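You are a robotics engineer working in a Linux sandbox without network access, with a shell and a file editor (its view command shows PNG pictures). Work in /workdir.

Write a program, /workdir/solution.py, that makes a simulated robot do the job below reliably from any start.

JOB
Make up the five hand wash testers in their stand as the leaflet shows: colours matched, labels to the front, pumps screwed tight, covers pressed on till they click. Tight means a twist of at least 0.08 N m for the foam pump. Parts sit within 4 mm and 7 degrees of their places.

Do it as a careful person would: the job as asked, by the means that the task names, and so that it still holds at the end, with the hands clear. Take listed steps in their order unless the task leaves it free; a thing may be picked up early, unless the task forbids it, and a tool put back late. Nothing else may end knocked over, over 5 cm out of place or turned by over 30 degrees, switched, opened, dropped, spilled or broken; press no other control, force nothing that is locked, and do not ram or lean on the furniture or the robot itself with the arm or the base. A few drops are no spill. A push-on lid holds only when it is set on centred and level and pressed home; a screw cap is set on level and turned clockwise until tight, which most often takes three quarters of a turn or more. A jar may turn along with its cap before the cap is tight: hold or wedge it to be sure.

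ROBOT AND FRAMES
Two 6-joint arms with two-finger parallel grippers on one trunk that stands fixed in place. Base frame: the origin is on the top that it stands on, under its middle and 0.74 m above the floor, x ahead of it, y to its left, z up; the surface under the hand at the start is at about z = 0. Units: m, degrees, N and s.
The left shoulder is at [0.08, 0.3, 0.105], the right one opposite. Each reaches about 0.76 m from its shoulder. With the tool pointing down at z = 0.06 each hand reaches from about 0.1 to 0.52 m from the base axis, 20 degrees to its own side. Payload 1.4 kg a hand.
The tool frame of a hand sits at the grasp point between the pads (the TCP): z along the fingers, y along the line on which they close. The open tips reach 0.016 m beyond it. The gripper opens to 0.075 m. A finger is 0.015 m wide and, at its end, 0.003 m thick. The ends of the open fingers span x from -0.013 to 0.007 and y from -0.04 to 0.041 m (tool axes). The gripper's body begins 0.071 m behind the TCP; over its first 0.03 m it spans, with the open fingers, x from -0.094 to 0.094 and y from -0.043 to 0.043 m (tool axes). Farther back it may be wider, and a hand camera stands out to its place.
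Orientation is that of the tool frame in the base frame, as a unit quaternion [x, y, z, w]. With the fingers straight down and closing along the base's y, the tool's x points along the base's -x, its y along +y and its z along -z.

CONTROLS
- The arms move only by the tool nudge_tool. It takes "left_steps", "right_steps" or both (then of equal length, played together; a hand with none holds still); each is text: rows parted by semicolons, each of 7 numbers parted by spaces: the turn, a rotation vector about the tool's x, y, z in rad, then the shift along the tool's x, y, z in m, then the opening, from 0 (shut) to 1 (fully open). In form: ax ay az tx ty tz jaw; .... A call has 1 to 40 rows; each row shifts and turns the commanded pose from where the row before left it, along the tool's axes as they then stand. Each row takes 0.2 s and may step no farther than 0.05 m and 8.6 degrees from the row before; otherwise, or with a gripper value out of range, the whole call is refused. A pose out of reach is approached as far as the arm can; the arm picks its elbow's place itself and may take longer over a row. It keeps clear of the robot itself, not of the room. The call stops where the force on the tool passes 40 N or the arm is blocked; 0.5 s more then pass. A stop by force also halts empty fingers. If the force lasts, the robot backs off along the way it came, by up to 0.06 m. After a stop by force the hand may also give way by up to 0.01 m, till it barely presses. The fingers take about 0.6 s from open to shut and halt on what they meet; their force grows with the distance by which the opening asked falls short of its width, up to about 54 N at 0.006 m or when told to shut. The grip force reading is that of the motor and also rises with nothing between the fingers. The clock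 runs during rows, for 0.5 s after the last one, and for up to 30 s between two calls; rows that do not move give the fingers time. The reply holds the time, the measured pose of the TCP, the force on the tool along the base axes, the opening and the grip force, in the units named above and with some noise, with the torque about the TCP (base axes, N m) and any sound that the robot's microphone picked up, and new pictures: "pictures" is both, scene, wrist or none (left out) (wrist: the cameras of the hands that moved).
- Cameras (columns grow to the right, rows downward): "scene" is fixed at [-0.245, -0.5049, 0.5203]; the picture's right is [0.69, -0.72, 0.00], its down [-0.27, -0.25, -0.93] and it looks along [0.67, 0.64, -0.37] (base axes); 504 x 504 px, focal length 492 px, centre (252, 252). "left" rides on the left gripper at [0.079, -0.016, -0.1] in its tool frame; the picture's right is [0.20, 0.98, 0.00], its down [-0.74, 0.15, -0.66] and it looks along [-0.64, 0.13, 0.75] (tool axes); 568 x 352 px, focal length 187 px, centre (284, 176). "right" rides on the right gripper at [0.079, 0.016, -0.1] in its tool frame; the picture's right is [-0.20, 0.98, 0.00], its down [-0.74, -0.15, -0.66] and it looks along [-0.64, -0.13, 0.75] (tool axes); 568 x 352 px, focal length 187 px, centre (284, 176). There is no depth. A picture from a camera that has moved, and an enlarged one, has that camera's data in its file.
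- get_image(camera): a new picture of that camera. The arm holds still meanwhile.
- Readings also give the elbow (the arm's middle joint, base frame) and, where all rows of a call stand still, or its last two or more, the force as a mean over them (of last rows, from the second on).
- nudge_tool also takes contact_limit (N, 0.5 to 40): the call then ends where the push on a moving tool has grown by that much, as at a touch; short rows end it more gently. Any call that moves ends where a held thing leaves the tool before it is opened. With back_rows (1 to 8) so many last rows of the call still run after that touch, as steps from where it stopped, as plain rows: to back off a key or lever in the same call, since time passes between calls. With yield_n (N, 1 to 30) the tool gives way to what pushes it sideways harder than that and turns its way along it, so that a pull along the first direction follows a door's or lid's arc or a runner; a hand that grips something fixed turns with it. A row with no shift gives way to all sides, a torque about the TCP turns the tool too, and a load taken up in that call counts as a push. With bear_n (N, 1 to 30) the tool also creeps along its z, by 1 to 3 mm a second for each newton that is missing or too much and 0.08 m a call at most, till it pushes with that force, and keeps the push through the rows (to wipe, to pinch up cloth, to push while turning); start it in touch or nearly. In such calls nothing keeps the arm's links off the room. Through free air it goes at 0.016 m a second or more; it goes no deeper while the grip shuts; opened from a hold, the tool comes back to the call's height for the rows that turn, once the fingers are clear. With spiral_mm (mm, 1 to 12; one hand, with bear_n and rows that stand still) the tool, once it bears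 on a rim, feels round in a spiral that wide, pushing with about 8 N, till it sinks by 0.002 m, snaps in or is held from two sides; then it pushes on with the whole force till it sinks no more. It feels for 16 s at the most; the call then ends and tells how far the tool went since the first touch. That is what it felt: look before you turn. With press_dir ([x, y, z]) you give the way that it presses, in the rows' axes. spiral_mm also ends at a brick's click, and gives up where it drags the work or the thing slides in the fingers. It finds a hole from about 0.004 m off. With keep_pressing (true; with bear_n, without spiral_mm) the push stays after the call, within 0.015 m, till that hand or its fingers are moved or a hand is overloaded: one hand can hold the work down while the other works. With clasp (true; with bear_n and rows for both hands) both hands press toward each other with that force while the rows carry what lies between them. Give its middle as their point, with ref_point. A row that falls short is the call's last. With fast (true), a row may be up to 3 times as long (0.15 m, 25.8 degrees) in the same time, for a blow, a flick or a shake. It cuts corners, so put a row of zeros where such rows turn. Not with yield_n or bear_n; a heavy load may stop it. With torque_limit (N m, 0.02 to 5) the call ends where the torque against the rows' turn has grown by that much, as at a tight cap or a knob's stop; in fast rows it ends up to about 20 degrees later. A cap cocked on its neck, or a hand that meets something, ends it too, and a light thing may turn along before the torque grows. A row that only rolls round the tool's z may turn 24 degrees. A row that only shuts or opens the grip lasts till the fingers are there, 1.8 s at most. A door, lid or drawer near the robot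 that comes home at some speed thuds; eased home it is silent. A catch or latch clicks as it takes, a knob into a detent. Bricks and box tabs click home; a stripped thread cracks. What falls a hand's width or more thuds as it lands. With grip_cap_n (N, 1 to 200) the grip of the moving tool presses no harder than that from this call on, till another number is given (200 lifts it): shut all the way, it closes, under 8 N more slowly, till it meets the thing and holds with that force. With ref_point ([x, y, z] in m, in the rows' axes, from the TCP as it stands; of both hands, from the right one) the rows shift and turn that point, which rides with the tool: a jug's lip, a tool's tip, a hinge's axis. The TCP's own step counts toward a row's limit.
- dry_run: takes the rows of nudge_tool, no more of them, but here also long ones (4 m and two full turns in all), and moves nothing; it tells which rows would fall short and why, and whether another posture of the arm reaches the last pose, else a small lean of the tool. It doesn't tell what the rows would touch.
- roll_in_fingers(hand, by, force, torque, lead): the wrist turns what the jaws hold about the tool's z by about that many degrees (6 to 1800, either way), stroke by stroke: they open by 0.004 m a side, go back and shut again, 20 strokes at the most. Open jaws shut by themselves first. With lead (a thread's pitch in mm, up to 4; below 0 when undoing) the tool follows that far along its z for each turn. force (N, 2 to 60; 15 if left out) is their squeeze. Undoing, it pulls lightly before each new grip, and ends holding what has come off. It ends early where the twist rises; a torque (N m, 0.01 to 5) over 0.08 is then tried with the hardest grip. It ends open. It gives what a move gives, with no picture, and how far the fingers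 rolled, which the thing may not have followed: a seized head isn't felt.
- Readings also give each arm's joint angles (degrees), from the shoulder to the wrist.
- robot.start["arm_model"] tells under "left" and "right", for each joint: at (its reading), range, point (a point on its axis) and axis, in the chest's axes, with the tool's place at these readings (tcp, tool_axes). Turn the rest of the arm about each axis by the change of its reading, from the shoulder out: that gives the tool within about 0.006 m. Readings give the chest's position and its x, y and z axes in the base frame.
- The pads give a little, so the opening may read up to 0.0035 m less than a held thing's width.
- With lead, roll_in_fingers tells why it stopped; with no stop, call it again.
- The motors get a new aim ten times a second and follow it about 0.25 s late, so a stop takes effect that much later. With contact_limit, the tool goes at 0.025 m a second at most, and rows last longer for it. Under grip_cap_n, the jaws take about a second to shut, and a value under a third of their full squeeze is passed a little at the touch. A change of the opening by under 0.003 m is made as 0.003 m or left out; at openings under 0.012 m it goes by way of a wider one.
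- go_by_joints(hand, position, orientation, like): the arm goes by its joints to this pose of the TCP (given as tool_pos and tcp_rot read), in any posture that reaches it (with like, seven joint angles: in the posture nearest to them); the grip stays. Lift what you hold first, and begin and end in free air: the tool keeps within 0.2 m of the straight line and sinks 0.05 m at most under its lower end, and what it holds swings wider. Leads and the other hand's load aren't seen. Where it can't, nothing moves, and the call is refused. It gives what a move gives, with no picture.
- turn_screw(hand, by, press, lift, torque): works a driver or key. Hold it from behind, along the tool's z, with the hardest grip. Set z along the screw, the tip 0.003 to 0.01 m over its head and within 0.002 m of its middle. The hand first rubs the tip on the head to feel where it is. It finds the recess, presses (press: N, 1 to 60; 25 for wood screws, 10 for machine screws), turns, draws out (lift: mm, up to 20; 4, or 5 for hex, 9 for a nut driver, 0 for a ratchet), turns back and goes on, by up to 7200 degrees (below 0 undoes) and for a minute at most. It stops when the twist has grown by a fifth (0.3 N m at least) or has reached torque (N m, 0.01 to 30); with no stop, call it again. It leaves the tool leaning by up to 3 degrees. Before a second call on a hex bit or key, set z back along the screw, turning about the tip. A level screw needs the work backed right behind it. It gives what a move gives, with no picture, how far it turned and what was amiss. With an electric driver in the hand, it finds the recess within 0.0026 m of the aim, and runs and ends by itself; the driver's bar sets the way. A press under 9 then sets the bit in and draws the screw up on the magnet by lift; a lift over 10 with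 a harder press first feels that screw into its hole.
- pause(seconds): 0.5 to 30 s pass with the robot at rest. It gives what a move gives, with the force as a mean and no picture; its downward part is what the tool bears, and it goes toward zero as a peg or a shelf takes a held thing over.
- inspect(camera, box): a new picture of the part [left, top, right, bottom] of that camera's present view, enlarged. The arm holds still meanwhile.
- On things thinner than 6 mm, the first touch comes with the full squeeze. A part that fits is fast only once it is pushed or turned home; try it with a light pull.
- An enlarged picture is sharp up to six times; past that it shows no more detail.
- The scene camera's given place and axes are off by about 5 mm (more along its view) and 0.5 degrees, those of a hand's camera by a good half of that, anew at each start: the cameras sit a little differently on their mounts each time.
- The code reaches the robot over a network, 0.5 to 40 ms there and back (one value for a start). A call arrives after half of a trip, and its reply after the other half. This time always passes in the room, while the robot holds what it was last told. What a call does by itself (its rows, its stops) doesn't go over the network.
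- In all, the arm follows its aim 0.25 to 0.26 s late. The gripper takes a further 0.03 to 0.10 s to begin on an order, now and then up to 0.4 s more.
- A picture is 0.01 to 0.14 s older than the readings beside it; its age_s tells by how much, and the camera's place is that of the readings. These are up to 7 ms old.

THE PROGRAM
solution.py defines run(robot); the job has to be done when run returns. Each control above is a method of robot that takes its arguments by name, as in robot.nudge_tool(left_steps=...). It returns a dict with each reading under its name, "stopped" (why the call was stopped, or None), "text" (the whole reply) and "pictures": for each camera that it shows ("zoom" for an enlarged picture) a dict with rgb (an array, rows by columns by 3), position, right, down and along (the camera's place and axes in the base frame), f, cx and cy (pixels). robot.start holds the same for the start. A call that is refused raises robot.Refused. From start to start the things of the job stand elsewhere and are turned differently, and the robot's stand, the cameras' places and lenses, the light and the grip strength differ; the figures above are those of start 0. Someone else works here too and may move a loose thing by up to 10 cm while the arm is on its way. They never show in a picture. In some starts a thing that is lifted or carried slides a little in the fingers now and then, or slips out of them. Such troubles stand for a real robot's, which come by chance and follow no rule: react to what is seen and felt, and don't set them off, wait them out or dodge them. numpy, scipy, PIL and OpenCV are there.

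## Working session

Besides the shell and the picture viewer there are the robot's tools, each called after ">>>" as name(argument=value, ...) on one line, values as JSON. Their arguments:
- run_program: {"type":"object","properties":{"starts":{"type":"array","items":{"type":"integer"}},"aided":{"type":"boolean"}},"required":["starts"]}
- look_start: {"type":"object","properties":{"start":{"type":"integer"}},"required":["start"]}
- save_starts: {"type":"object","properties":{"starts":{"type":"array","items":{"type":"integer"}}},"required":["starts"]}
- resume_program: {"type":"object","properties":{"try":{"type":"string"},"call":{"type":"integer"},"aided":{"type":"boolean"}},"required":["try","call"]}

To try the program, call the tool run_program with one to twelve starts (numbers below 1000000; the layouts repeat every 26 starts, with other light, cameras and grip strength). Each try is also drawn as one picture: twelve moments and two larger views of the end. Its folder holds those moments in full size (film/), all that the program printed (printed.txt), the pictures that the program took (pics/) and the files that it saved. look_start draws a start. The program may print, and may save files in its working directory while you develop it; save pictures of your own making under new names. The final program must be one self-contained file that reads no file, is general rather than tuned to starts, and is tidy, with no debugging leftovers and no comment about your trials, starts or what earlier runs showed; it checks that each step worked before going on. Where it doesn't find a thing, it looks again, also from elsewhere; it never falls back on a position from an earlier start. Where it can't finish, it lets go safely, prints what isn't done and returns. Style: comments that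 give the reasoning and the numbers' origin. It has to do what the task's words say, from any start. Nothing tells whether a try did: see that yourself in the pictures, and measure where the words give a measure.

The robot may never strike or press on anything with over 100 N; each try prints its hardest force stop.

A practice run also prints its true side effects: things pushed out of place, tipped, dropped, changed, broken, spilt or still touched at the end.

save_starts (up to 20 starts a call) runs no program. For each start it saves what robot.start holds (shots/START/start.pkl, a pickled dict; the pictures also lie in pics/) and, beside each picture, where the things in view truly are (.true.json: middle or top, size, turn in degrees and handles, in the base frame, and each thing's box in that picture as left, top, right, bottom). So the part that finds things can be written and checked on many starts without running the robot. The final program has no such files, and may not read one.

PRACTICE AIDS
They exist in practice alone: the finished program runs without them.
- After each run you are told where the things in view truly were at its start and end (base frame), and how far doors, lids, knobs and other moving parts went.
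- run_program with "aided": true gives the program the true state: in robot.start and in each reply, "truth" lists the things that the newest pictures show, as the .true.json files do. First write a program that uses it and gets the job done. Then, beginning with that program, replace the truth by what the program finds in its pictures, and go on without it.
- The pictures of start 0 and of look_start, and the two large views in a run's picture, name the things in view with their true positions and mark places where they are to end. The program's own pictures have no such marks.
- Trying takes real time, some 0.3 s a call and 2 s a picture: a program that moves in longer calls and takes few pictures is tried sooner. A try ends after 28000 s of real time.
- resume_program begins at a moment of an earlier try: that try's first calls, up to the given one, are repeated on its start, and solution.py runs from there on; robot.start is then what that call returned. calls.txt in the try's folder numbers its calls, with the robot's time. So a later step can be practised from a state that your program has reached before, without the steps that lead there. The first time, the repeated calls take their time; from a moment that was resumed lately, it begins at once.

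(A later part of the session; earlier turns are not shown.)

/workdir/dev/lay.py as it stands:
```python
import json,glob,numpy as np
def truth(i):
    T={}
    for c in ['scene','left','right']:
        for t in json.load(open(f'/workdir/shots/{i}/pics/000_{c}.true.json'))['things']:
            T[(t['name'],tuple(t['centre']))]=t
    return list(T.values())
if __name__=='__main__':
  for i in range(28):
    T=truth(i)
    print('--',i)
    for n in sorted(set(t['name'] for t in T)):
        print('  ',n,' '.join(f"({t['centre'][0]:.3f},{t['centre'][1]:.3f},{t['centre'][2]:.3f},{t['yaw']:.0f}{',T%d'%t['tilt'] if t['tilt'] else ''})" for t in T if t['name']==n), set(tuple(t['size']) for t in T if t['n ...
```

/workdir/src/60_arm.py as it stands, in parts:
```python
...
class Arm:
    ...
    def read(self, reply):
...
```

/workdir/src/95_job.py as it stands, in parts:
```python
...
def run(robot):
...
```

```bash
cd /workdir && cat src/85*.py src/90*.py
```

```text
# ---------------------------------------------------------------- looking round

# Left hand's x, y, z, heading and tilt; mirrored for the right. They lie above all the parts, see the whole
# top between them, and turn the wrist enough to tell its joints' offsets apart.
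LOOKOUTS = [(0.24, 0.24, 0.23, 0, 0), (0.35, 0.27, 0.3, -120, -30), (0.3, 0.03, 0.28, 40, -30), (0.2, 0.03, 0.3, 0, -20)]
MORE_LOOKOUTS = [(0.38, 0.3, 0.22, 0, 20), (0.2, 0.3, 0.25, 90, -30), (0.36, 0.08, 0.24, -90, -10), (0.3, 0.2, 0.28, -150, -10)]
PARKED = (0.21, 0.30, 0.30, 0, 40)


def lookout(arm, *view):
    return arm.eased(own_side(arm, *view))


class Surveyor:
    """Moves the arms about to find the things."""

    def __init__(self, robot):
        self.world = World(robot)
        self.planner = Planner(self.world)
        self.belief, self.arms = self.world.belief, self.world.arms

    def shift(self, arm, choices):
        """Takes an arm round the other one to the first of these readings that it can get to."""
        for q in choices:
            way = [] if np.array_equal(q, arm.q) else self.planner.route(arm, q, arm.partner.body)
            if way:
                arm.rehearse(way)
                arm.follow(way)
            if way is not None:
                return bool(way)
        raise Trouble(f"the {arm.side} arm can't get out of the way")

    def park(self, arm):
        self.shift(arm, [lookout(arm, *PARKED)])

    def travel(self, arm, path, part=None, frame=None):
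        """Takes an arm to the first of the readings, with the other one clear of them all and watching the part."""
        way = self.planner.route(arm, path[0]) if arm.chain.room(np.array(path)).min() > 0 else None
        if way is None:
            raise Trouble(f"the {arm.side} arm has no clear way")
        if self.shift(arm.partner, self.planner.perches(arm, way + list(path), part, frame)) and part:
            self.look(arm.partner)
        arm.rehearse(way + list(path))
        arm.follow(way)

    def look(self, arm, wanted=None):
        """Corrects the belief by a hand's whole picture, which also shows whether things have been moved,
        and by the other cameras' close views of a part that it is after."""
        world = self.world
        world.allow_for_touches(wanted)
        pictures = [world.shoot(arm)]
        if wanted:
            pictures += world.close_views([arm.partner, None], grown(wanted, 15 * MM))
        world.follow_up(pictures, world.fit(*pictures), wanted)
        world.read_faces(*pictures)

    def examine(self, arm, part):
        """Corrects the belief by close views of a part, and tells how much of its outline they show.

        One camera judges distance badly, so all three are used.
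        """
        world, held = self.world, part is arm.held
        world.allow_for_touches()
        near_goal = size(gap(part.frame, part.goal)[:3]) < 0.1
        frames = [part.frame, part.goal if near_goal else shifted(part.frame, -UP * SLIDE * held)]
        pictures = world.close_views([arm, arm.partner, None], np.vstack([place(T, part.shape.corners) for T in frames]))
        share = self.fit_in_hand(arm, pictures) if held else share_met(world.fit(*pictures)[part])
        world.read_faces(*pictures)
        return share

    def fit_in_hand(self, arm, pictures):
        """A held part can slide along the pads and swing between them: it has, if that fits clearly better."""
        part, belief = arm.held, self.belief

        def trials():
            yield part.state, 0.5, 1.0
            if best[0] < 0.6:
                yield part.state, 4, 0.85
            if best[0] < 0.5:
                for frame in likeliest(part, arm.frame @ slid(part.state), pictures, self.world.known(part), 4):
                    yield inverse(arm.frame) @ frame, 4, 0.8

        saved, best = belief.save(), (-1, None)
        for part.state, amount, discount in trials():
            belief.doubt(part, np.array([1, 0.2, 1]) * amount, np.array([0.4, 1.6, 0.4]) * amount, arm.frame @ pose(PAD))
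            best = max(best, (discount * share_met(self.world.fit(*pictures)[part]), belief.save()), key=FIRST)
            belief.restore(saved)
        belief.restore(best[1])
        return best[0]

    def seen_on_base(self, arm, part, height, least):
        """Whether close views show a part on its base, about this high over its seat. If not, it is lost."""
        saved = self.belief.save()
        for lean in (2,) if part.kind is not PUMPS else (5, 12):
            self.world.stack(part, height, lean)
            if self.examine(arm, part) > least:
                return True
            self.belief.restore(saved)
        self.world.lose(part)
        return False

    def first_survey(self):
        world = self.world
        first = world.robot.start["pictures"]
        pictures = [world.develop(first["scene"])]
        for arm in self.arms:
            # The fingers' outline tells where the camera sits on the hand.
            pictures.append(world.develop(first[arm.side], arm))
            self.belief.fit(pictures[-1:], arm.fingers, [])
        for arm in self.arms:
            arm.follow([arm.eased(shifted(arm.frame, (-0.02, 0, 0.09))), lookout(arm, *PARKED)])
        for arm in self.arms:
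            if arm.side == "right":
                self.park(arm.partner)
            for view in LOOKOUTS:
                self.travel(arm, [lookout(arm, *view)])
                pictures.append(world.shoot(arm))
        pictures.append(world.shoot())
        world.find_stand(pictures[:1] + pictures[3:])
        for arm, view in itertools.product(self.arms, MORE_LOOKOUTS):
            if not world.stand.found:
                self.travel(arm, [lookout(arm, *view)])
                pictures.append(world.shoot(arm))
                world.find_stand(pictures[-1:])
        if not world.stand.found:
            raise Trouble("the stand is not to be seen")
        # What is plain to see comes first, so that a doubtful match can't take another part's paint.
        for least, ways in ((0.6, 1), (0.55, 2), (0.4, 2), (None, None)):
            stills = []
            for picture in pictures:
                world.recall(picture)
                world.fit(picture)
                world.read_faces(picture)
                stills.append(picture.still())
            world.count_pockets(stills)
            for part in world.parts:
                if least and not part.found:
                    world.find(part, stills, least, ways)
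            if least and not world.rack.found:
                world.find_rack(stills)
            self.planner.fence_in(stills)
        return stills

    def look_round(self):
        """Looks from one place after another until no part is missing and each standing bottle's front is known."""
        world, stills = self.world, []

        def open_questions():
            return [part for part in world.parts if not part.sought
                    and (not part.found or (part.kind is BOTTLES and part.upright and part.facing < 1.5))]

        if not open_questions():
            return
        near = open_questions()[0].frame[:3, 3]
        views = [(arm, lookout(arm, *view)) for view in LOOKOUTS + MORE_LOOKOUTS for arm in self.arms]
        views.sort(key=lambda view: size(view[0].forward(view[1])[:2, 3] - near[:2]))
        for arm, q in [(None, None)] + [(arm, None) for arm in self.arms] + views:
            if q is not None:
                self.travel(arm, [q])
            picture = world.shoot(arm)
            world.follow_up([picture], world.fit(picture), None)
            world.read_faces(picture)
            stills.append(picture.still())
            # The fewer the pictures, the better a match has to be.
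            for part in open_questions():
                if not part.found and len(stills) > 2:
                    self.search(arm, part, stills, max(0.7 - 0.025 * len(stills), 0.4))
            if not open_questions():
                return
        for part in open_questions():
            part.sought = True

    def search(self, arm, part, stills, least):
        """Looks for a missing part in the pictures. One that was lost over its seat may well have fallen into it."""
        if part.moves and size(gap(part.frame, part.goal)[:2]) < 0.05:
            if any(self.seen_on_base(arm, part, part.kind.gates[-1, 0] * share, least) for share in (0.8, 0.2)):
                return
        self.world.find(part, stills, least, 3 if len(stills) > 4 else 2)
        self.world.read_faces(*stills)
# ---------------------------------------------------------------- taking and putting

class Handler(Surveyor):
    """Carries parts about, and looks before and after each step."""

    def __init__(self, robot):
        super().__init__(robot)
        self.attempt = None

    def approach(self, arm, part, frame, start, work):
        """Brings the hand to the pose `start`, from where it will work at other poses on a part at this frame."""
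        self.attempt = part, (arm, work[-1])
        self.travel(arm, arm.solve(np.array([start, *work])), part, frame)

    def shun_attempt(self):
        """Has the planner try something else than what has just gone wrong."""
        if self.attempt:
            part, how = self.attempt
            part.shunned.append(how)
        self.attempt = None

    def take(self, part, carry):
        arm, part.origin = carry.arm, part.frame
        arm.opening, planned = min(carry.width + SPARE_OPENING, FULL_OPENING), part.frame @ carry.grasp
        self.approach(arm, part, part.frame, backed(planned, APPROACH), [planned])
        for distance in (APPROACH / 3, 0):
            self.look(arm, part)
            change = gap(planned, part.frame @ carry.grasp)
            if not part.found or size(change[:3]) > 6 * MM or size(change[3:]) > 8 * DEG:
                self.attempt = None
                raise Trouble(f"the {part.name} is not as it was")
            arm.line(backed(part.frame @ carry.grasp, distance), 0.5)
        self.look(arm)
        arm.settle(part.frame @ carry.grasp, 1.5 * MM, PAD)
        rise, opening = self.planner.rise(part, part.frame), arm.opening
        arm.jaws(0, part.kind.squeeze)
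        if arm.empty or abs(arm.width - carry.width) > 4 * MM:
            arm.jaws(opening)
            self.world.lose(part)
            raise Trouble(f"the fingers did not close on the {part.name}")
        self.belief.attach(part, arm)
        arm.held, arm.sounds = part, ""
        self.belief.doubt(part, (0.7, 1.5, 0.3), (1, 1, 3), arm.frame @ pose(PAD))
        arm.retreat(UP * rise, 0.4)
        self.examine(arm, part)

    def hold_at(self, arm, frame, height):
        """The hand's pose that has the held part at a height over the frame."""
        return shifted(frame @ inverse(arm.held.state), UP * height)

    def deliver(self, arm, tries=4):
        """Takes the held part to its seat, or to a stopover on the way there; failing that, back."""
        part = arm.held
        for left in range(tries, -1, -1):
            home, frame = self.planner.destination(arm, onward=left > 0)
            spin, rise, in_hand = inverse(part.goal) @ frame, self.planner.rise(part, frame), part.state
            above = [self.hold_at(arm, frame, rise + more) for more in (SLIDE, SLIDE / 2, 0)]
            start = next((T for T in above if arm.chain.room(arm.solve(T)) > 2 * DEG), above[-1])
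            self.approach(arm, part, frame, start, [self.hold_at(arm, frame, 0)])
            self.look(arm)
            seen = self.examine(arm, part) > 0.2
            if left and (self.has_slid(part, in_hand) or (home and not seen)):
                continue
            if not home:
                return self.put_down(arm, frame, rise)
            if all(self.pass_gate(arm, spin, *gate) for gate in part.kind.gates):
                part.fast = "snap" in arm.sounds
                self.let_go(arm, part.base)
                return self.measure(arm, part, min(part.state[2, 3] - part.seat[2, 3], part.kind.gates[-1, 0]))
            self.shun_attempt()
            arm.retreat(UP * (rise - gap(part.goal, part.frame)[2]), 0.3)
            self.examine(arm, part)

    def has_slid(self, part, before):
        """Whether the part has moved so far in the hand that the plan for it no longer holds."""
        change = gap(pose(PAD), part.state @ inverse(before) @ pose(PAD))
        return size(change[:3]) > 4 * MM or size(change[3:]) > 5 * DEG

    def put_down(self, arm, frame, rise):
        part = arm.held
        arm.settle(self.hold_at(arm, frame, rise), 2.5 * MM)
        arm.line(self.hold_at(arm, frame, 0), 0.3, free=False)
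        self.let_go(arm, None)
        part.askew &= np.allclose(frame[:, 3], part.origin[:, 3])
        self.world.lay(part, frame, 2, 4)
        self.look(arm, part)

    def pass_gate(self, arm, spin, height, tolerance, caught):
        """Lines the held part up at a height over its seat. False if it is caught higher up."""
        part, in_hand = arm.held, arm.held.state
        for attempt in range(6):
            arm.line(self.hold_at(arm, part.goal @ spin, height), 0.25, free=height == part.kind.gates[0, 0])
            seen = self.examine(arm, part) > 0.2
            miss = gap(part.goal @ spin, part.frame)
            if miss[2] > caught or self.has_slid(part, in_hand) or not (seen or height < part.kind.gates[0, 0]):
                return False
            # The joints move in jerks of a millimetre or so: what is nearly good will do after some tries.
            if size(miss[:2]) + 0.02 * size(miss[3:]) < tolerance + attempt * 0.25 * MM:
                return True
        return size(miss[:2]) < tolerance + 2 * MM

    def let_go(self, arm, parent):
        part, arm.held = arm.held, None
        self.belief.attach(part, parent)
        arm.jaws(min(arm.width + SPARE_OPENING, FULL_OPENING))
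        arm.back_off(APPROACH)

    def measure(self, arm, part, guess):
        """How high a part stands over its seat."""
        if not self.seen_on_base(arm, part, guess, 0.25):
            raise Trouble(f"the {part.name} is not in its place")
        return gap(part.goal, part.frame)[2]
```

```bash
cd /workdir && cat src/95*.py; cat dev/full.py dev/log.py
```

```text
# ---------------------------------------------------------------- the job

THREAD = 6 * MM    # how far a pump sinks from where its thread takes, in about two turns
TIGHT = 0.14    # N m: the 0.08 asked for, with a margin for the joints' friction


class Job(Handler):

    def screw(self, pump):
        """Turns the pump clockwise until it is down on the neck and has withstood two strokes in a row.

        The pads slip at 0.01 to 0.02 N m for each newton of squeeze, so 18 N tightens and spares the thread.
        """
        arm, sweep = self.planner.sweep(pump)
        height, squeeze, withstood = gap(pump.goal, pump.frame)[2], 12 + 6 * pump.fastenings, 0

        def poses():
            return shifted(pump.goal @ sweep, UP * np.clip(height, 0, THREAD))

        arm.opening = SCREW_OPENING
        self.approach(arm, pump, pump.goal, backed(poses()[0], APPROACH), poses())
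        self.look(arm)
        arm.line(poses()[0], 0.5)
        self.look(arm)
        for _ in range(4 + 80 // len(sweep)):
            withstood = withstood + 1 if self.stroke(arm, poses(), squeeze) else 0
            height = self.measure(arm, pump, height)
            if withstood == 2:
                pump.fast = height < THREAD / 2
                if pump.fast:
                    break
                # It binds while still high, so it is cocked: a stroke backward lets it drop level.
                self.stroke(arm, poses()[::-1], squeeze + 6)
                withstood = 0
        arm.back_off(APPROACH)

    def stroke(self, arm, poses, squeeze):
        """Goes open to the first pose and shut through the rest. True if the twist stopped that."""
        path = arm.solve(poses)
        here = np.abs(path - arm.q).sum(1).argmin()
        if here:
            arm.follow(path[here - 1::-1])
        arm.settle(poses[0], 2 * MM, PAD)
        arm.jaws(0, squeeze)
        try:
            arm.follow(path[1:], free=False, torque_limit=TIGHT)
        except Stopped:
            pass
        withstood = "torque" in (arm.reply["stopped"] or "")
        arm.jaws(SCREW_OPENING)
        return withstood

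    def press(self, cover):
        """Presses on the cover's top, harder step by step, until it is heard to click."""
        arm, tips = self.planner.push(cover)
        corner = place(inverse(tips), COVER_TOP)

        def over(height):
            return shifted(cover.goal @ tips, UP * height)

        arm.opening, arm.sounds = 0.0, ""
        self.approach(arm, cover, cover.goal, backed(over(0), APPROACH / 2), [over(0)])
        self.look(arm)
        arm.line(over(6 * MM), 0.4)
        self.examine(arm, cover)
        arm.settle(over(6 * MM), 1 * MM, corner)
        # Once the fingers rest on the top, friction keeps them in place. Each joint's aim is then set off
        # by as much as its spring needs for a force straight down; 38 N of that stays under the 40 N stop.
        arm.line(over(-2 * MM), 0.2, free=False)
        touch = arm.aim
        per_newton = -arm.chain.screws(arm.angles, place(arm.frame, corner) - arm.shift)[2] / STIFFNESS
        try:
            for force in (12, 20, 27, 33, 38):
                if "snap" not in arm.sounds:
                    aim = touch + force * per_newton
                    arm.send(np.vstack([np.linspace(arm.aim, aim, 6)[1:], aim]))
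        finally:
            cover.fast = "snap" in arm.sounds
        arm.send(np.linspace(arm.aim, touch, 6)[1:])
        arm.back_off(APPROACH / 2)
        self.measure(arm, cover, 0)

    def advance(self, parts):
        """Does the next step for one of the parts: fastens one that is on its base, or moves the easiest."""
        for part in parts:
            if part.placed:
                part.fastenings += 1
                (self.screw if part.kind is PUMPS else self.press)(part)
                if not part.fast:
                    raise Trouble(f"the {part.name} is not fast yet")
                return
        carries = {part: self.planner.carry(part) for part in parts}
        # A lying part goes first: it takes a steeply tilted hand, which needs the next places empty.
        part = min(parts, key=lambda each: carries[each].cost + each.moves + 40 * each.upright)
        if np.isinf(carries[part].cost):
            # Its place may have been misjudged, so it is searched for anew, but not for ever.
            part.moves += 4
            self.world.lose(part)
            raise Trouble(f"no hand can bring the {part.name} to its place")
        part.moves += 1
        self.take(part, carries[part])
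        self.deliver(carries[part].arm)

    def recover(self, arm):
        """Gets a hand empty and into free air after a step has gone wrong."""
        if arm.held:
            # When a thing leaves them, the fingers halt; shutting them tells whether it is still there.
            part, arm.held = arm.held, None
            arm.jaws(0)
            if arm.empty:
                self.world.lose(part)
            else:
                arm.held = part
                arm.retreat(UP * self.planner.rise(part, part.frame), 0.4)
                self.examine(arm, part)
                self.deliver(arm, tries=0)
        if not arm.empty and not arm.opening:
            arm.jaws(min(arm.width + SPARE_OPENING, FULL_OPENING))
        if self.planner.hemmed_in(arm):
            arm.back_off(APPROACH)

    def done(self, part):
        return part.placed and (part.fast or part.kind is BOTTLES)

    def work_through(self, parts):
        """Works until these parts are done or given up."""
        while True:
            self.attempt = None
            self.look_round()
            waiting = [part for part in parts if part.found and not self.done(part)
                       and (part.fastenings < 5 if part.placed else part.moves < 14)
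                       and (part.kind is BOTTLES or self.done(part.base))]
            if not waiting:
                return
            self.advance(waiting)

    def work(self):
        """Bottles, then pumps, then covers, as the leaflet has it. After any trouble it goes on from what it sees."""
        world, looked_again = self.world, False
        for _ in range(60):
            try:
                for arm in self.arms:
                    self.recover(arm)
                for parts in (world.bottles, world.pumps, world.covers):
                    self.work_through(parts)
                if looked_again or all(part.found for part in world.parts):
                    return
                # What was hidden before may be in view now that the top is clear.
                for part in world.parts:
                    part.sought, looked_again = False, True
            except (Trouble, world.robot.Refused) as trouble:
                print(trouble)
                self.shun_attempt()

    def finish(self):
        """Lets go, takes the hands away and tells what is not done."""
        # The arm that has reached farther over goes first.
        for arm in sorted(self.arms, key=lambda each: each.sign * each.frame[1, 3]):
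            try:
                if arm.held:
                    self.let_go(arm, None)
                self.park(arm)
            except (Trouble, self.world.robot.Refused) as trouble:
                print(trouble)
        undone = [part.name for part in self.world.parts if not self.done(part)]
        print("Not done: " + ", ".join(undone) if undone else "All five testers are made up.")


def run(robot):
    job = Job(robot)
    try:
        job.first_survey()
        job.work()
    except (Trouble, robot.Refused) as trouble:
        print(trouble)
    job.finish()
import traceback
NM={'bottle':'tester bottle','pump':'foam pump','cover':'pump cover'}
def instrument(robot,trace):
    def note(*a): trace.append(f'{robot.t:5.0f}s c{robot.n()} '+' '.join(map(str,a)))
    def tr(part):
        T=[t for t in (robot.truth or []) if t['name']==NM[part.kind.name]]
        if not T: return ''
        c=place(part.frame,part.shape.middle); t=min(T,key=lambda t:size(np.array(t['centre'])-c)); return f"true-est {mm(t['centre']-c)} z{t['centre'][2]} yaw{t['yaw']} tilt{t['tilt']}"
    def wrap_(cls,name,before=None,after=None):
        f=getattr(cls,name)
        def g(s,*a,**k):
            if before: before(s,*a,**k)
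            try: r=f(s,*a,**k)
            except Trouble as e:
                robot.why=str(e)
                if not hasattr(e,'told') and 'torque' not in str(e): e.told=1; note('!!',name,e)
                raise
            if after: after(s,r,*a,**k)
            return r
        setattr(cls,name,g)
    def tilt(T): return round(math.degrees(math.acos(min(1,-T[2,2]))))
    wrap_(Job,'advance',before=lambda s,parts: robot.checkpoint(s))
    wrap_(Handler,'take',lambda s,p,c: note('TAKE',p.name,c.arm.side,f'cost {c.cost:.1f} w {c.width/MM:.0f} tilt {tilt(p.frame@c.grasp)} lean {lean_of(p.frame)/DEG:.0f} facing {p.facing:.1f}',mm(p.frame[:3,3]),tr(p)),
          lambda s,r,p,c: note('  held',mm(c.arm.width),'share',robot.share,mmdeg(gap(pose(PAD),p.state@c.grasp@pose(PAD))),tr(p)))
    wrap_(Planner,'destination',after=lambda s,r,arm,*c,**k: note('  to','home' if r[0] else ('stopover',mm(r[1][:3,3]),round(lean_of(r[1])/DEG)),'tilt',tilt(r[1]@inverse(arm.held.state))))
    def gate0(s,arm,*a): robot.mark=robot.n()
    wrap_(Handler,'pass_gate',gate0,lambda s,r,arm,spin,h,*tol: note('  gate',mm(h),'OK' if r else 'CAUGHT','n',(robot.n()-robot.mark)//3,mmdeg(gap(arm.held.goal@spin,arm.held.frame)),tr(arm.held)))
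    wrap_(Handler,'measure',after=lambda s,r,arm,p,g: note('  measure',p.name,r if r is None else mm(r),'share',robot.share,'twist',getattr(robot,'twist',None),tr(p)))
    wrap_(Job,'stroke',after=lambda s,r,arm,*a: robot.why and note('    stop:',robot.why[:110]),before=lambda s,*a: setattr(robot,'why',''))
    wrap_(Job,'screw',lambda s,p: note('SCREW',p.name),lambda s,r,p: note('  fast',p.fast))
    wrap_(Job,'press',lambda s,p: note('PRESS',p.name),lambda s,r,p: note('  fast',p.fast,'force',robot.peak))
    def lr0(s): robot.lr=(robot.n(),[p.name for p in s.world.things if not p.found],[(p.colour,round(p.facing,1)) for p in s.world.bottles if p.facing<1.5],[p for p in s.world.parts if not p.found])
    wrap_(Surveyor,'look_round',lr0,lambda s,r: robot.n()>robot.lr[0] and note('LOOKED ROUND from',*robot.lr[:3],[(p.name,p.found,mm(p.frame[:3,3]),round(lean_of(p.frame)/DEG),tr(p)) for p in robot.lr[3]]))
    def ex0(s,arm,p): robot.st=p.state
    def ex1(s,r,arm,p):
        robot.share=round(float(r),2); g=gap(robot.st@pose(p.kind.grip),p.state@pose(p.kind.grip))
        if p is arm.held and (size(g[:3])>2.5*MM or size(g[3:])>4*DEG or r<.35): note('    slid',mmdeg(g),'share',robot.share,tr(p))
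    wrap_(Surveyor,'examine',ex0,ex1)
    seen=[]
    def shot(s,r,*a):
        hands=[arm.frame[:3,3] for arm in s.arms]
        for t in robot.truth or []:
            c=np.array(t['centre']); old=[x for x in seen if x[0]==t['name']]
            if min([size(x[1]-c) for x in old]+[1])>.004:
                seen.append((t['name'],c))
                if t['name'] in list(NM.values())+['tester stand','pump holder'] and (t['name']!='foam pump' or abs(c[2]-.081)>.003) and old and robot.n()>22 and min(size(h-c) for h in hands)>.075 and not (RESUME and len(robot.calls)<12): note('  TRUE NEW',t['name'],mm(c),t['yaw'],t.get('tilt'))
    wrap_(World,'shoot',after=shot)
    def fu0(s,pic,sup,w): robot.was={p:(p.found,p.frame) for p in s.parts}
    def fu1(s,r,pic,sup,w):
        for p,(f,T) in robot.was.items():
            if f!=p.found or size(gap(T,p.frame)[:3])>2*MM: note('  MOVED',p.name,p.found,mmdeg(gap(T,p.frame)),sup.get(p),tr(p))
    wrap_(World,'follow_up',fu0,fu1)
    wrap_(World,'turn_about',lambda s,t: robot.n()>24 and t.facing>.3 and note('  FLIP',t.name,t.facing))
    def sent(s,r,aims,**k):
        if s.opening==0: robot.twist=s.reading('ft_torque')[2]
        if s.opening==0 and not s.held and s.reading('contact_force')[2]>3: robot.peak=s.reading('contact_force')[2]
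        h=[l for l in s.reply['text'].splitlines() if l.startswith('heard')]
        if h: note('  ',h)
    robot.peak=0; wrap_(Arm,'send',after=sent)
    robot.moves=[]
    def f0(s,path,pace=1.0,free=True,**k): robot.f=(s.side,s.q.copy(),np.array(path[-1]),s.sag.copy(),free,pace,bool(s.held))
    wrap_(Arm,'follow',f0,lambda s,r,*a,**k: robot.moves.append(robot.f+(s.q.copy(),)))
    return note
def MAIN(J):
    if not RESUME: J.first_survey()
    J.work(); J.finish()
def run(robot):
    robot=Logged(robot); trace=[]; note=instrument(robot,trace); t0=time.process_time(); w0=time.time()
    try:
        if RESUME:
            J=robot.resume(RESUME)
            for p in J.world.parts: p.__dict__={**vars(Part(p.kind,p.colour,p.base)),**p.__dict__}
        else: J=Job(robot)
        MAIN(J)
    except Exception:
        trace.append(traceback.format_exc()); print(traceback.format_exc(limit=-2)[-500:])
    finally:
        robot.dump(); robot.save('trace.txt','\n'.join(trace).encode()+b'\n'); robot.save('moves.pkl',pickle.dumps(robot.moves)); robot.trace=trace; print('cpu %.0f wall %.0f'%(time.process_time()-t0,time.time()-w0))
import pickle,time
RESUME=None
class Logged:
    """practice only: records every call"""
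    def __init__(s,robot):
        s.r=robot; s.start=robot.start; s.Refused=robot.Refused; s.calls=[]; s.truth=robot.start.get('truth'); s.t=0
    def __getattr__(s,name):
        def call(**kw):
            if name=='nudge_tool': kw.setdefault('pictures','none')
            try: r=getattr(s.r,name)(**kw)
            except s.Refused as e: s.calls.append((name,kw,str(e))); raise
            s.t=r.get('time',s.t)
            if r.get('truth'): s.truth=r['truth']
            q=dict(r); q['pictures']={c:dict(p,rgb=cv2.imencode('.png',np.ascontiguousarray(p['rgb']),[cv2.IMWRITE_PNG_COMPRESSION,1])[1]) for c,p in r.get('pictures',{}).items()}
            s.calls.append((name,kw,q)); return r
        return call
    def dump(s): pickle.dump((s.start,s.calls,RESUME),open('log.pkl','wb'))
    def checkpoint(s,S):
        G={id(v):k for k,v in globals().items() if isinstance(v,(type,Shape,Kind,Thing))}
        class P(pickle.Pickler):
            def persistent_id(_,o): return 'robot' if o is s else G.get(id(o))
        with open(f'ck{len(s.calls)+s.base}.pkl','wb') as f: fs=S.__dict__.pop('first_survey',None); P(f).dump(S)
    base=0
    def n(s): return len(s.calls)+s.base
    def save(s,name,data): open(name,"wb").write(data)
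    def resume(s,path):
        s.base=int(path.split('/ck')[-1][:-4]); return load_checkpoint(path,s)
def load_checkpoint(path,robot):
    class U(pickle.Unpickler):
        def persistent_load(_,k): return robot if k=='robot' else globals()[k]
    return U(open(path,'rb')).load()
def mm(v,k=MM): return np.round(np.array(v,float)/k,1).tolist()
def mmdeg(g): return ' '.join(f'{v/MM:.1f}' for v in g[:3])+' / '+' '.join(f'{v/DEG:.1f}' for v in g[3:])
```

```bash
cd /workdir && cat dev/plan2.py dev/t26.py dev/rp.py dev/r2.py dev/tr.sh dev/build.py; ls runs beliefs stills | tr '\n' ' '; df -h /workdir | tail -1
```

```text
# offline: the whole job on an ideal robot, from survey beliefs (beliefs/bN.pkl) or true layouts
exec(open('/workdir/dev/rp.py').read()); exec(open('/workdir/dev/log.py').read())
from lay import truth
class R:
    class Refused(Exception): pass
def build(i):
    if os.path.exists(f'/workdir/beliefs/b{i}.pkl'):
        S=load_checkpoint(f'/workdir/beliefs/b{i}.pkl',R); S.planner.fixed=S.planner.own+S.planner.fixed[3:]; return S
    R.start=pickle.load(open(f'/workdir/shots/{i}/start.pkl','rb')); S=Job(R); W=S.world; T=truth(i)
    def of(n): return [t for t in T if t['name']==n]
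    s=of('tester stand')[0]; W.lay(W.stand,standing(*s['centre'][:2],0,s['yaw']*DEG),1,1)
    for p,t in zip(W.bottles,of('tester bottle')): W.lay(p,standing(*t['centre'][:2],0,t['yaw']*DEG),1,1)
    for p,t in zip(W.covers,of('pump cover')): W.lay(p,standing(*t['centre'][:2]),1,1)
    up=[t for t in of('foam pump') if t['tilt']<20]
    for p,t in zip(W.pumps,up): W.lay(p,standing(*t['centre'][:2],.014),1,1)
    if len(up)>=2:
        sp=np.array([t['centre'] for t in up])*(1,1,0); al=np.linalg.svd(sp-sp.mean(0))[2][0]; al*=np.sign(al[1]); top=sp[np.argmax(sp[:,1])]
        W.lay(W.rack,standing(*(top-al*.1),math.atan2(al[1],al[0])),1,1)
    global wall_seam
    wall_seam=lambda p,y: min(w for w in (.443,.493,.543,.62) if w>y+.018)
    S.planner.fence_in([])
    for a in S.arms: send(a,[lookout(a,*PARKED)])
    return S
def send(s,aims,**k):
    q=s.aim=np.array(aims[-1]); T=s.chain.forward(q); r=dict(s.reply,stopped='torque' if 'torque_limit' in k else None); s.sag=np.zeros(6); s.sounds+='snap'*(s.held is None)
    r.update({f'{s.side}_joint angles':np.insert(np.degrees(q),2,0),f'{s.side}_tool_pos':T[:3,3],f'{s.side}_tcp_rot':to_quaternion(T[:3,:3]),f'{s.side}_width':s.opening or (OUT.width if s.held or OUT.taking else 0)}); s.read(r)
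Arm.send=send; Arm.learn_aim=Arm.rehearse=lambda *s:None
Job.look=Job.look_round=lambda *a,**k:None; Job.examine=lambda *a,**k:1.0
def measure(s,arm,p,g): s.world.stack(p,0,2); return 0
Job.measure=measure
class OUT: width=0; taking=False
def tilt(T): return round(math.degrees(math.acos(min(1,-T[2,2]))))
def hook(cls,name,pre=None,post=None):
    f=getattr(cls,name)
    def g(s,*a,**k):
        if pre: pre(s,*a,**k)
        r=f(s,*a,**k)
        if post: post(s,r,*a,**k)
        return r
    setattr(cls,name,g)
def t0(s,p,c):
    OUT.width=c.width; OUT.taking=True; T=p.frame@c.grasp; OUT.t=time.time()
    B=c.arm.balls(c.arm.solve(T)[None],c.width+SPARE_OPENING); hard=clearances(B,s.planner.obstacles(p)).min(); soft=clearances(B,s.world.surroundings)[0,1:]
    out.append(f"{p.kind.name[0]}{c.arm.side[0]}{c.cost:.1f}"+(f"[w{c.width/MM:.0f} z{place(c.grasp,PAD)[2]/MM:.0f} t{tilt(T)} roll{T[2,1]:.2f} hard{hard/MM:.0f} soft{np.round(soft/MM).astype(int)}]" if c.cost>2.5 else ''))
hook(Handler,'take',t0,lambda *a: setattr(OUT,'taking',False))
hook(Planner,'destination',post=lambda s,r,arm,*c,**k: out.append(f"->{mm(place(r[1],arm.held.kind.grip)[:2])}") if not r[0] else tilt(r[1]@inverse(arm.held.state))>35 and out.append(f"home t{tilt(r[1]@inverse(arm.held.state))}"))
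hook(Planner,'sweep',post=lambda s,r,p: out.append(f"s{len(r[1])}"))
for i in map(int,sys.argv[1:]):
    out=[]; print_=print; S=build(i); t=time.time()
    def print(*a): out.append('<<'+str(a[0])+'>>')
    if os.environ.get('ONLY'):
        for p in S.world.bottles+[p for p in S.world.pumps if p.upright]: S.world.stack(p,0,2); p.fast=True
        S.world.covers=[]
    S.work(); S.finish(); print=print_
    print(i,'%.0fs'%(time.time()-t),*out,flush=True)
# survey replay: yellow pump vs truth; saves beliefs for the planner
exec(open('/workdir/dev/rp.py').read()); exec(open('/workdir/dev/log.py').read())
from lay import truth
for d in sys.argv[1:]:
    R=Replay(d); S=Job(R); W=S.world; t=time.time(); i=int(d.split('start')[1])%26
    try: st=S.first_survey()
    except End: print(d,'short'); continue
    p=max(W.pumps,key=lambda p:lean_of(p.frame)); T=[x for x in truth(i) if x['name']=='foam pump' and x['tilt']>40]
    print(i,'%.0fs'%(time.time()-t),compare(W,truth(i)),'| lean %.0f'%(lean_of(p.frame)/DEG),T and T[0]['tilt'],'heading %.0f'%(math.atan2(p.frame[1,2],p.frame[0,2])/DEG),T and mm(T[0]['centre']-place(p.frame,PUMP.middle)),flush=True)
    os.makedirs(f'/tmp/b{i}',exist_ok=True); os.chdir(f'/tmp/b{i}'); R.calls=[]; R.base=0; del p; Logged.checkpoint(R,S); os.chdir("/workdir"); os.replace(f"/tmp/b{i}/ck0.pkl",f"beliefs/b{i}.pkl")
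# offline replay helpers
import pickle,sys,glob,time,os
os.environ["OPENBLAS_NUM_THREADS"]="1"
for f in sorted(glob.glob('/workdir/src/*.py')): exec(compile(open(f).read(),f,'exec'))
np.set_printoptions(precision=2,suppress=True,linewidth=170)
class End(BaseException): pass
class Replay:
    class Refused(Exception): pass
    def __init__(s,d):
        s.d=d; s.start,s.calls,s.resumed=(pickle.load(open(d+'/log.pkl','rb'))+(None,))[:3]; s.k=0; F=iter(sorted((f for f in glob.glob(d+'/pics/*.png') if '/000_' not in f),key=lambda f:int(f.split('/')[-1].split('_')[0])))
        s.files={k+1:{c:next(F,None) for c in sorted(r['pictures'])} for k,(n,kw,r) in enumerate(s.calls) if not isinstance(r,str)}; s.truth=s.start.get('truth'); s.t=0
    def __getattr__(s,name):
        def call(**kw):
            if name=='dry_run' and (s.k>=len(s.calls) or s.calls[s.k][0]!=name): return {'every row is in reach':True}
            while s.k<len(s.calls) and s.calls[s.k][0]!=name: print('   (skip',s.k+1,s.calls[s.k][0],'wanted',name,')'); s.k+=1
            if s.k>=len(s.calls): raise End()
            n,k0,r=s.calls[s.k]; s.k+=1
            if isinstance(r,str): raise s.Refused(r)
            r=dict(r); s.t=r.get('time',s.t); s.truth=r.get('truth') or s.truth
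            r['pictures']={c:dict(p,rgb=cv2.imdecode(p['rgb'],1) if 'rgb' in p else cv2.imread(s.files[s.k][c])[:,:,::-1]) for c,p in r['pictures'].items()}
            return r
        return call
def draw(p,things,blockers,sc=1):
    im=cv2.resize((255*(np.clip(p.rgb,0,255)/255)**.7).astype(np.uint8)[:,:,::-1],None,fx=sc,fy=sc,interpolation=cv2.INTER_CUBIC).copy()
    for o in things:
        for look,X,n in outline(p,o,blockers+p.screens,spacing=5/sc):
            for u in p.project(X)[0]: cv2.circle(im,tuple(np.round(((u+.5)*sc-.5)*16).astype(int)),10,(255,255,0),-1,16,4)
    return im
def tile(ims,cols,out='/workdir/dev/m.png'):
    h=max(i.shape[0] for i in ims);w=max(i.shape[1] for i in ims); ims=[np.pad(i,((0,h-i.shape[0]),(0,w-i.shape[1]),(0,0))) for i in ims]
    ims+=[0*ims[0]]*(-len(ims)%cols); cv2.imwrite(out,np.vstack([np.hstack(ims[k:k+cols]) for k in range(0,len(ims),cols)]))
NAMES={'bottle':'tester bottle','pump':'foam pump','cover':'pump cover','stand':'tester stand'}
def compare(W,truth):
    # errors after the best planar alignment
    rows=[]
    for t in W.known():
        nm=NAMES.get(t.name.split()[-1]); c=place(t.frame,t.shape.middle); T=[x for x in truth if x['name']==nm]
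        if T: x=min(T,key=lambda x:size(x['centre']-c)); rows.append((t,c,np.array(x['centre']),x))
    if len(rows)<3: return 'too few'
    A=np.array([r[1] for r in rows]);B=np.array([r[2] for r in rows]); w=np.ones(len(A))
    for it in range(6):
        x=np.linalg.lstsq(np.vstack([np.c_[w,0*w,-A[:,1]*w],np.c_[0*w,w,A[:,0]*w]]),np.r_[(B-A)[:,0]*w,(B-A)[:,1]*w],rcond=None)[0]
        e=B-A-np.c_[x[0]-x[2]*A[:,1],x[1]+x[2]*A[:,0],0*w]; d=np.linalg.norm(e,axis=1)/MM; w=1/(1+(d/3)**2)
    bad=[f'{r[0].name}:{dd:.0f}mm' for r,dd in zip(rows,d) if dd>4]
    bad+=[f'{r[0].name}:yaw{wrap(yaw_of(r[0].frame)+x[2]-r[3]["yaw"]*DEG)/DEG:.0f}' for r in rows if r[0].shape in(BOTTLE,STAND) and abs(wrap(yaw_of(r[0].frame)+x[2]-r[3]['yaw']*DEG))>4*DEG]
    return f'gauge {x[0]/MM:.0f},{x[1]/MM:.0f},{x[2]/DEG:.1f} median {np.median(d):.1f} bad {bad} missing {[t.name for t in W.things if not t.found]}'
# replay a run through the current src + dev file; keeps pictures with overlays
exec(open('/workdir/dev/rp.py').read())
import traceback
exec(open('/workdir/dev/log.py').read()); Logged=lambda r:r
for f in sys.argv[2].split(','): exec(compile(open(f).read(),f,'exec'))
R=Replay(sys.argv[1]); R.dump=R.checkpoint=R.save=lambda *a:None; RESUME=R.resumed; R.base=int(RESUME.split('/ck')[-1][:-4]) if RESUME else 0; R.n=lambda:R.k+R.base; R.resume=lambda p:load_checkpoint(p,R)
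if 'CK' in os.environ: RESUME=sys.argv[1]+'/ck'+os.environ['CK']+'.pkl'; R.k=int(os.environ['CK'])-R.base
class Calls:
    def __len__(s): return R.k
    def __getitem__(s,i): return CALLS[i]
SHOTS=[]; SC=int(os.environ.get("SC",1))
_fit=World.fit
def fit(self,*ps):
    r=_fit(self,*ps); globals()['W']=self
    for i,p in enumerate(ps):
        k=R.n()-len(ps)+1+i
        if not WANT or k in WANT: SHOTS.append((k,draw(p,self.known(),self.known(),SC))); PICS[k]=p
    return r
PICS={}; WANT=[int(v) for v in os.environ.get('WANT','').split()]
_shoot=World.shoot
def shoot(*a):
    if WANT and R.n()>=max(WANT): raise End()
    return _shoot(*a)
World.shoot=shoot
World.fit=fit
try: run(R)
except End: print('end of log')
except Exception as e:
    traceback.print_exc(limit=-2); tb=e.__traceback__
    while tb.tb_next: tb=tb.tb_next
    L=tb.tb_frame.f_locals
def show(ks=None,cols=3,w=None):
    d=dict(SHOTS); tile([d[k] if w is None else cv2.resize(d[k],None,fx=w/d[k].shape[0],fy=w/d[k].shape[0],interpolation=cv2.INTER_AREA) for k in ks or sorted(d)],cols)
if len(sys.argv)>3: exec(sys.argv[3])
# dev/tr.sh RUN pattern [after]: compact trace lines
grep -A${3:-0} -E "$2" /workdir/runs/$1/trace.txt | grep -v "tile\|leaflet\|^--" | sed -E 's/true-est/t-e/; s/ +/ /g; s/the commanded pose.*//' | cut -c1-${W:-170}
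# python3 dev/build.py [extra files...] [path/ckN.pkl]: src/*.py (+ dev files for practice) -> solution.py
import glob,sys,os
parts=[open(f).read().strip('\n') if f.endswith('.py') else f'RESUME={os.path.abspath(f)!r}' for f in sorted(glob.glob('/workdir/src/*.py'))+sys.argv[1:]]
open('/workdir/solution.py','w').write('\n\n\n'.join(parts)+'\n')
beliefs: b1.pkl b11.pkl b13.pkl b14.pkl b15.pkl b19.pkl b2.pkl b20.pkl b24.pkl b4.pkl b5.pkl b6.pkl b8.pkl b9.pkl  runs: 002_start1 004_start6 005_start5 006_start3 006_start6 006_start9 007_start0 008_start0 009_start8 010_start3 011_start3 012_start3 013_start0 013_start23 013_start6 014_start0 014_start13 014_start23 014_start25 014_start6 015_start15 016_start15 017_start15 018_start15 019_start15 020_start15 021_start15 021_start22 022_start22 023_start15 023_start22 024_start22 025_start1 025_start15 025_start2 025_start4 026_start11 026_start13 026_start14 026_start19 026_start20 026_start24 026_start5 026_start6 026_start8 026_start9 027_start9 028_start27 028_start30 028_start35 028_start39 028_start40 028_start41  stills: s11.pkl s13.pkl s14.pkl s19.pkl s2.pkl s20.pkl s24.pkl s27.pkl s30.pkl s35.pkl s39.pkl s4.pkl s40.pkl s41.pkl s5.pkl s6.pkl s8.pkl s9.pkl /dev/vda        252G  8.8G   73G  11% /
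```

```bash
cd /workdir && rm beliefs/*.pkl; (timeout 570 python3 dev/t26.py runs/026_start{11,13,14,19,20,24} runs/025_start1 runs/025_start2 > /tmp/a.txt 2>&1 &  timeout 570 python3 dev/t26.py runs/026_start{5,6,8,9} runs/025_start4 runs/025_start15 > /tmp/b.txt 2>&1; wait); cut -c1-230 /tmp/a.txt /tmp/b.txt
```

```text
11 44s gauge 1,-1,0.2 median 1.0 bad [] missing [] | lean 107 106 heading 164 [2.6, 2.5, -0.2]
13 33s gauge -0,-2,0.1 median 1.0 bad [] missing [] | lean 103 106 heading 23 [-1.0, 0.0, 0.8]
14 31s gauge 1,-1,-0.0 median 0.6 bad [] missing [] | lean 108 106 heading 5 [0.1, 0.3, 0.3]
19 30s gauge -2,-2,-0.1 median 0.8 bad [] missing [] | lean 101 100 heading -178 [-2.1, -1.0, -0.0]
20 42s gauge -2,-1,-0.1 median 0.8 bad [] missing [] | lean 108 106 heading 171 [-2.4, 0.5, -0.3]
24 31s gauge -1,-4,0.2 median 1.1 bad [] missing [] | lean 107 106 heading 168 [0.1, -0.9, -0.1]
1 46s gauge 1,-2,0.1 median 0.9 bad [] missing [] | lean 105 106 heading -150 [1.6, 0.2, 1.0]
2 29s gauge -1,-1,-0.0 median 0.8 bad [] missing [] | lean 105 106 heading 156 [0.0, -0.7, 0.5]
5 30s gauge -1,-2,0.2 median 0.7 bad [] missing [] | lean 107 106 heading 172 [0.3, -0.3, -0.3]
6 44s gauge 2,-1,0.3 median 1.0 bad [] missing [] | lean 103 106 heading 170 [4.0, 0.7, 1.5]
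8 53s gauge 3,0,-0.1 median 0.7 bad [] missing [] | lean 91 92 heading 150 [3.1, 1.0, 0.2]
9 93s gauge -0,0,-0.1 median 1.2 bad [] missing [] | lean 102 106 heading -137 [-1.0, 0.4, 1.7]
4 36s gauge -1,-0,0.0 median 0.9 bad [] missing [] | lean 107 106 heading -13 [-1.2, 0.9, 0.0]
15 41s gauge -0,1,0.0 median 1.1 bad [] missing [] | lean 94 93 heading 135 [-0.2, 0.8, 0.6]
```

```bash
cd /workdir && (timeout 570 python3 dev/plan2.py 9 13 14 1 2 4 5 6 8 11 15 19 20 > /tmp/a.txt 2>&1 &  timeout 570 python3 dev/plan2.py 0 3 7 10 12 16 17 18 21 22 23 25 24 > /tmp/b.txt 2>&1; wait); cut -c1-520 /tmp/a.txt /tmp/b.txt
```

```text
9 143s br0.0 bl0.0 bl4.9[w32 z52 t20 roll-0.00 hard7 soft[30 30 22 30 30]] ->[344.0, 100.0] bl0.0 bl6.4[w46 z52 t20 roll0.00 hard4 soft[30 30 30 30 30]] ->[242.0, -8.0] br0.0 bl8.6[w32 z52 t20 roll0.00 hard19 soft[ 30  30 -22  30  30]] pr22.5[w19 z96 t42 roll-0.00 hard1 soft[ 30  30  30 -10 -24]] home t60 s12 pr2.1 s9 pr2.5[w33 z70 t20 roll-0.00 hard2 soft[30 30 30 30 30]] s8 pr2.8[w33 z70 t9 roll-0.01 hard2 soft[30 30 30 30 30]] s12 pr4.9[w33 z70 t31 roll-0.01 hard2 soft[30 30 30 30 30]] s9 cl0.2 cl0.3 cl0.4 cl0.7
13 165s bl0.8 bl4.1[w22 z83 t20 roll-0.00 hard30 soft[30 30 30 30 30]] bl4.4[w46 z52 t10 roll0.00 hard30 soft[30 30 13 30 30]] ->[170.0, -20.0] bl0.1 bl5.9[w32 z52 t20 roll-0.00 hard28 soft[27 30 -2 30 30]] ->[170.0, -20.0] bl0.0 bl6.7[w32 z52 t50 roll-0.00 hard23 soft[30 30 30 30 30]] ->[170.0, -20.0] bl0.0 pl11.7[w4 z15 t16 roll-0.25 hard19 soft[30 30 24 30 30]] ->[176.0, -68.0] pr4.5[w33 z70 t36 roll0.00 hard7 soft[30 30 30 30 30]] home t70 s9 pr2.6[w33 z70 t20 roll0.00 hard3 soft[30 30 30 30 30]] s10 pr2.5[w33 
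14 67s bl0.1 bl0.3 bl0.8 bl1.3 bl5.7[w46 z52 t40 roll0.00 hard18 soft[30 30 14 30 30]] ->[368.0, 202.0] bl0.1 pr17.1[w4 z15 t14 roll0.25 hard10 soft[30 30 30 20 12]] ->[386.0, 100.0] pl9.7[w33 z70 t16 roll0.00 hard8 soft[30 30 14 30 30]] ->[386.0, 100.0] pl4.7[w33 z70 t36 roll-0.00 hard7 soft[30 30  3 30 30]] home t70 s12 <<the left arm has no clear way>> s12 <<the left arm has no clear way>> s9 <<the left arm has no clear way>> s10 <<the left arm has no clear way>> s9 <<the left arm has no clear way>> pr2.3 s8 pl2
1 133s bl0.0 bl0.1 bl0.4 br0.9 bl4.1[w22 z83 t20 roll-0.00 hard30 soft[30 30 30 30 30]] pr13.6[w4 z28 t29 roll0.25 hard10 soft[30 30  6 18  4]] ->[176.0, -110.0] pr5.0[w33 z70 t36 roll0.00 hard8 soft[30 30 30 30 30]] home t70 s10 pr3.3[w33 z70 t21 roll-0.00 hard2 soft[30 30 30 30 30]] s10 pr3.1[w33 z70 t31 roll0.01 hard2 soft[30 30 30 30 30]] s9 pl3.4[w33 z70 t38 roll0.04 hard3 soft[30 30 30 30 30]] home t40 s9 pl4.0[w33 z70 t40 roll0.02 hard2 soft[30 30 30 30 30]] home t40 s10 cl0.1 cl0.2 cl0.3 cl0.5 cl1.1 <<All f
0 103s bl0.0 bl0.2 bl0.4 bl0.5 bl6.9[w32 z52 t40 roll0.00 hard30 soft[30 30 -1 30 30]] ->[140.0, 94.0] bl0.1 pr2.3 s9 pl2.6[w33 z70 t20 roll0.00 hard3 soft[30 30 30 30 30]] s9 pr2.9[w33 z70 t30 roll0.00 hard3 soft[30 30 30 30 30]] s10 pl3.1[w33 z70 t20 roll0.00 hard3 soft[30 30 30 30 30]] s12 pl4.9[w33 z70 t40 roll0.00 hard2 soft[30 30 30 30 30]] home t40 s12 cl0.3 cl0.3 cl0.3 cl0.3 cl0.7 <<All five testers are made up.>>
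3 90s br0.2 bl0.5 bl0.8 bl4.0[w32 z52 t0 roll0.00 hard30 soft[30 30 23 30 30]] ->[374.0, 196.0] bl0.0 bl8.6[w32 z52 t20 roll0.00 hard7 soft[ 30  30 -11  30  30]] ->[362.0, 334.0] bl0.0 pr2.2 s7 pr2.2 s9 pr2.3 s12 pr3.8[w33 z70 t30 roll0.00 hard3 soft[30 30 30 30 30]] s12 pl4.7[w33 z70 t20 roll0.00 hard3 soft[30 30 30 30 30]] s9 cl0.3 cr0.3 cl0.4 cl0.6 cl0.8 <<All five testers are made up.>>
7 89s bl0.1 bl0.2 bl4.1[w32 z52 t10 roll0.00 hard23 soft[30 30 18 30 30]] ->[140.0, 94.0] bl0.0 bl4.4[w22 z83 t0 roll0.00 hard10 soft[30 30 30 30 30]] pr2.5[w33 z70 t20 roll0.00 hard3 soft[30 30 30 30 30]] s9 pl2.6[w33 z70 t20 roll0.00 hard3 soft[30 30 30 30 30]] s9 pl4.0[w33 z70 t30 roll0.00 hard3 soft[30 30 30 30 30]] s12 pr5.9[w33 z70 t40 roll0.00 hard3 soft[30 30 30 30 30]] home t40 s12 cl0.3 cl0.4 cl0.4 cl0.8 <<Not done: orange bottle, orange cover, orange pump>>
10 121s bl0.1 bl0.1 bl0.4 bl0.6 bl4.6[w32 z52 t20 roll0.00 hard9 soft[30 30 30 30 30]] ->[200.0, -8.0] br0.1 pr2.6[w33 z70 t20 roll0.00 hard3 soft[30 30 30 30 30]] s10 pr2.7[w33 z70 t20 roll0.00 hard3 soft[30 30 30 30 30]] s9 pl3.1[w33 z70 t30 roll0.00 hard3 soft[30 30 30 30 30]] s9 pl3.8[w33 z70 t40 roll0.00 hard3 soft[30 30 30 30 30]] home t40 s9 pr4.6[w33 z70 t40 roll0.00 hard3 soft[30 30 30 30 30]] home t40 s9 cl0.3 cl0.3 cl0.5 cl0.6 cl1.1 <<All five testers are made up.>>
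12 127s bl0.1 bl0.4 bl0.4 bl0.8 bl14.7[w22 z83 t70 roll0.00 hard20 soft[30 30 -6 30 30]] ->[182.0, -32.0] bl0.0 pr2.5[w33 z70 t20 roll0.00 hard3 soft[30 30 30 30 30]] s10 pr2.7[w33 z70 t20 roll0.00 hard3 soft[30 30 30 30 30]] s9 pr3.0[w33 z70 t30 roll0.00 hard3 soft[30 30 30 30 30]] s9 pl4.0[w33 z70 t40 roll0.00 hard2 soft[30 30 30 30 30]] home t40 s12 pr4.6[w33 z70 t40 roll0.00 hard3 soft[30 30 30 30 30]] home t40 s9 cl0.3 cl0.3 cl0.5 cl0.6 cl0.6 <<All five testers are made up.>>
```

```bash
cd /workdir && cat > /tmp/prof.py <<'E'
import cProfile,pstats,sys
sys.path.insert(0,'/workdir/dev'); sys.argv=['x','14']
cProfile.run(open('/workdir/dev/plan2.py').read(),'/tmp/p.out')
pstats.Stats('/tmp/p.out').sort_stats('cumtime').print_stats(28)
E
python3 /tmp/prof.py 2>&1 | cut -c1-1200 | sed -E 's#/workdir/##' | grep -v '^$' | head -45
```

```text
14 74s bl0.1 bl0.3 bl0.8 bl1.3 bl5.7[w46 z52 t40 roll0.00 hard18 soft[30 30 14 30 30]] ->[368.0, 202.0] bl0.1 pr17.1[w4 z15 t14 roll0.25 hard10 soft[30 30 30 20 12]] ->[386.0, 100.0] pl9.7[w33 z70 t16 roll0.00 hard8 soft[30 30 14 30 30]] ->[386.0, 100.0] pl4.7[w33 z70 t36 roll-0.00 hard7 soft[30 30  3 30 30]] home t70 s12 <<the left arm has no clear way>> s12 <<the left arm has no clear way>> s9 <<the left arm has no clear way>> s10 <<the left arm has no clear way>> s9 <<the left arm has no clear way>> pr2.3 s8 pl2.4 s8 pr2.6[w33 z70 t20 roll-0.00 hard3 soft[30 30 30 30 30]] s8 pl3.3[w33 z70 t29 roll-0.00 hard3 soft[30 30 30 30 30]] s8 cl0.3 cl0.5 cl0.5 cl0.9 <<Not done: yellow cover, yellow pump>>
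Tue Dec 29 06:52:23 2026    /tmp/p.out
         18648344 function calls (18564106 primitive calls) in 74.352 seconds
   Ordered by: cumulative time
   List reduced from 2451 to 28 due to restriction <28>
   ncalls  tottime  percall  cumtime  percall filename:lineno(function)
    397/1    0.007    0.000   74.354   74.354 {built-in method builtins.exec}
        1    0.000    0.000   73.410   73.410 src/95_job.py:137(work)
       13    0.000    0.000   73.393    5.646 src/95_job.py:125(work_through)
       30    0.001    0.000   73.392    2.446 src/95_job.py:83(advance)
     3319   12.784    0.004   57.811    0.017 src/80_plan.py:29(clearances)
      281    0.393    0.001   48.526    0.173 src/80_plan.py:92(rate)
      255    0.088    0.000   46.692    0.183 src/80_plan.py:115(rate_grasps)
      116    0.002    0.000   46.457    0.400 src/80_plan.py:136(costs)
       51    0.003    0.000   35.435    0.695 src/80_plan.py:151(carry)
       11    0.001    0.000   33.999    3.091 src/80_plan.py:141(detours)
   286334   33.025    0.000   33.025    0.000 {method 'reduce' of 'numpy.ufunc' objects}
    69417    0.052    0.000   30.032    0.000 {method 'max' of 'numpy.ndarray' objects}
       17    0.001    0.000   23.285    1.370 src/90_handle.py:51(deliver)
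       47    0.000    0.000   22.419    0.477 src/90_handle.py:10(approach)
       47    0.002    0.000   22.385    0.476 src/85_survey.py:36(travel)
       43    0.001    0.000   22.241    0.517 <string>:35(g)
       77    0.054    0.001   19.258    0.250 src/80_plan.py:229(route)
       17    0.001    0.000   11.570    0.681 src/80_plan.py:161(destination)
       17    0.001    0.000    8.453    0.497 src/90_handle.py:22(take)
   166381    7.399    0.000    7.419    0.000 src/10_geom.py:64(place)
     1794    0.242    0.000    5.389    0.003 src/60_arm.py:207(eased)
     1265    0.014    0.000    4.861    0.004 src/80_plan.py:212(ways)
       44    0.001    0.000    4.788    0.109 src/85_survey.py:22(shift)
        9    0.000    0.000    4.660    0.518 src/95_job.py:9(screw)
       42    0.299    0.007    3.196    0.076 src/80_plan.py:250(perches)
    48762    1.054    0.000    3.181    0.000 src/40_chain.py:6(turns)
```

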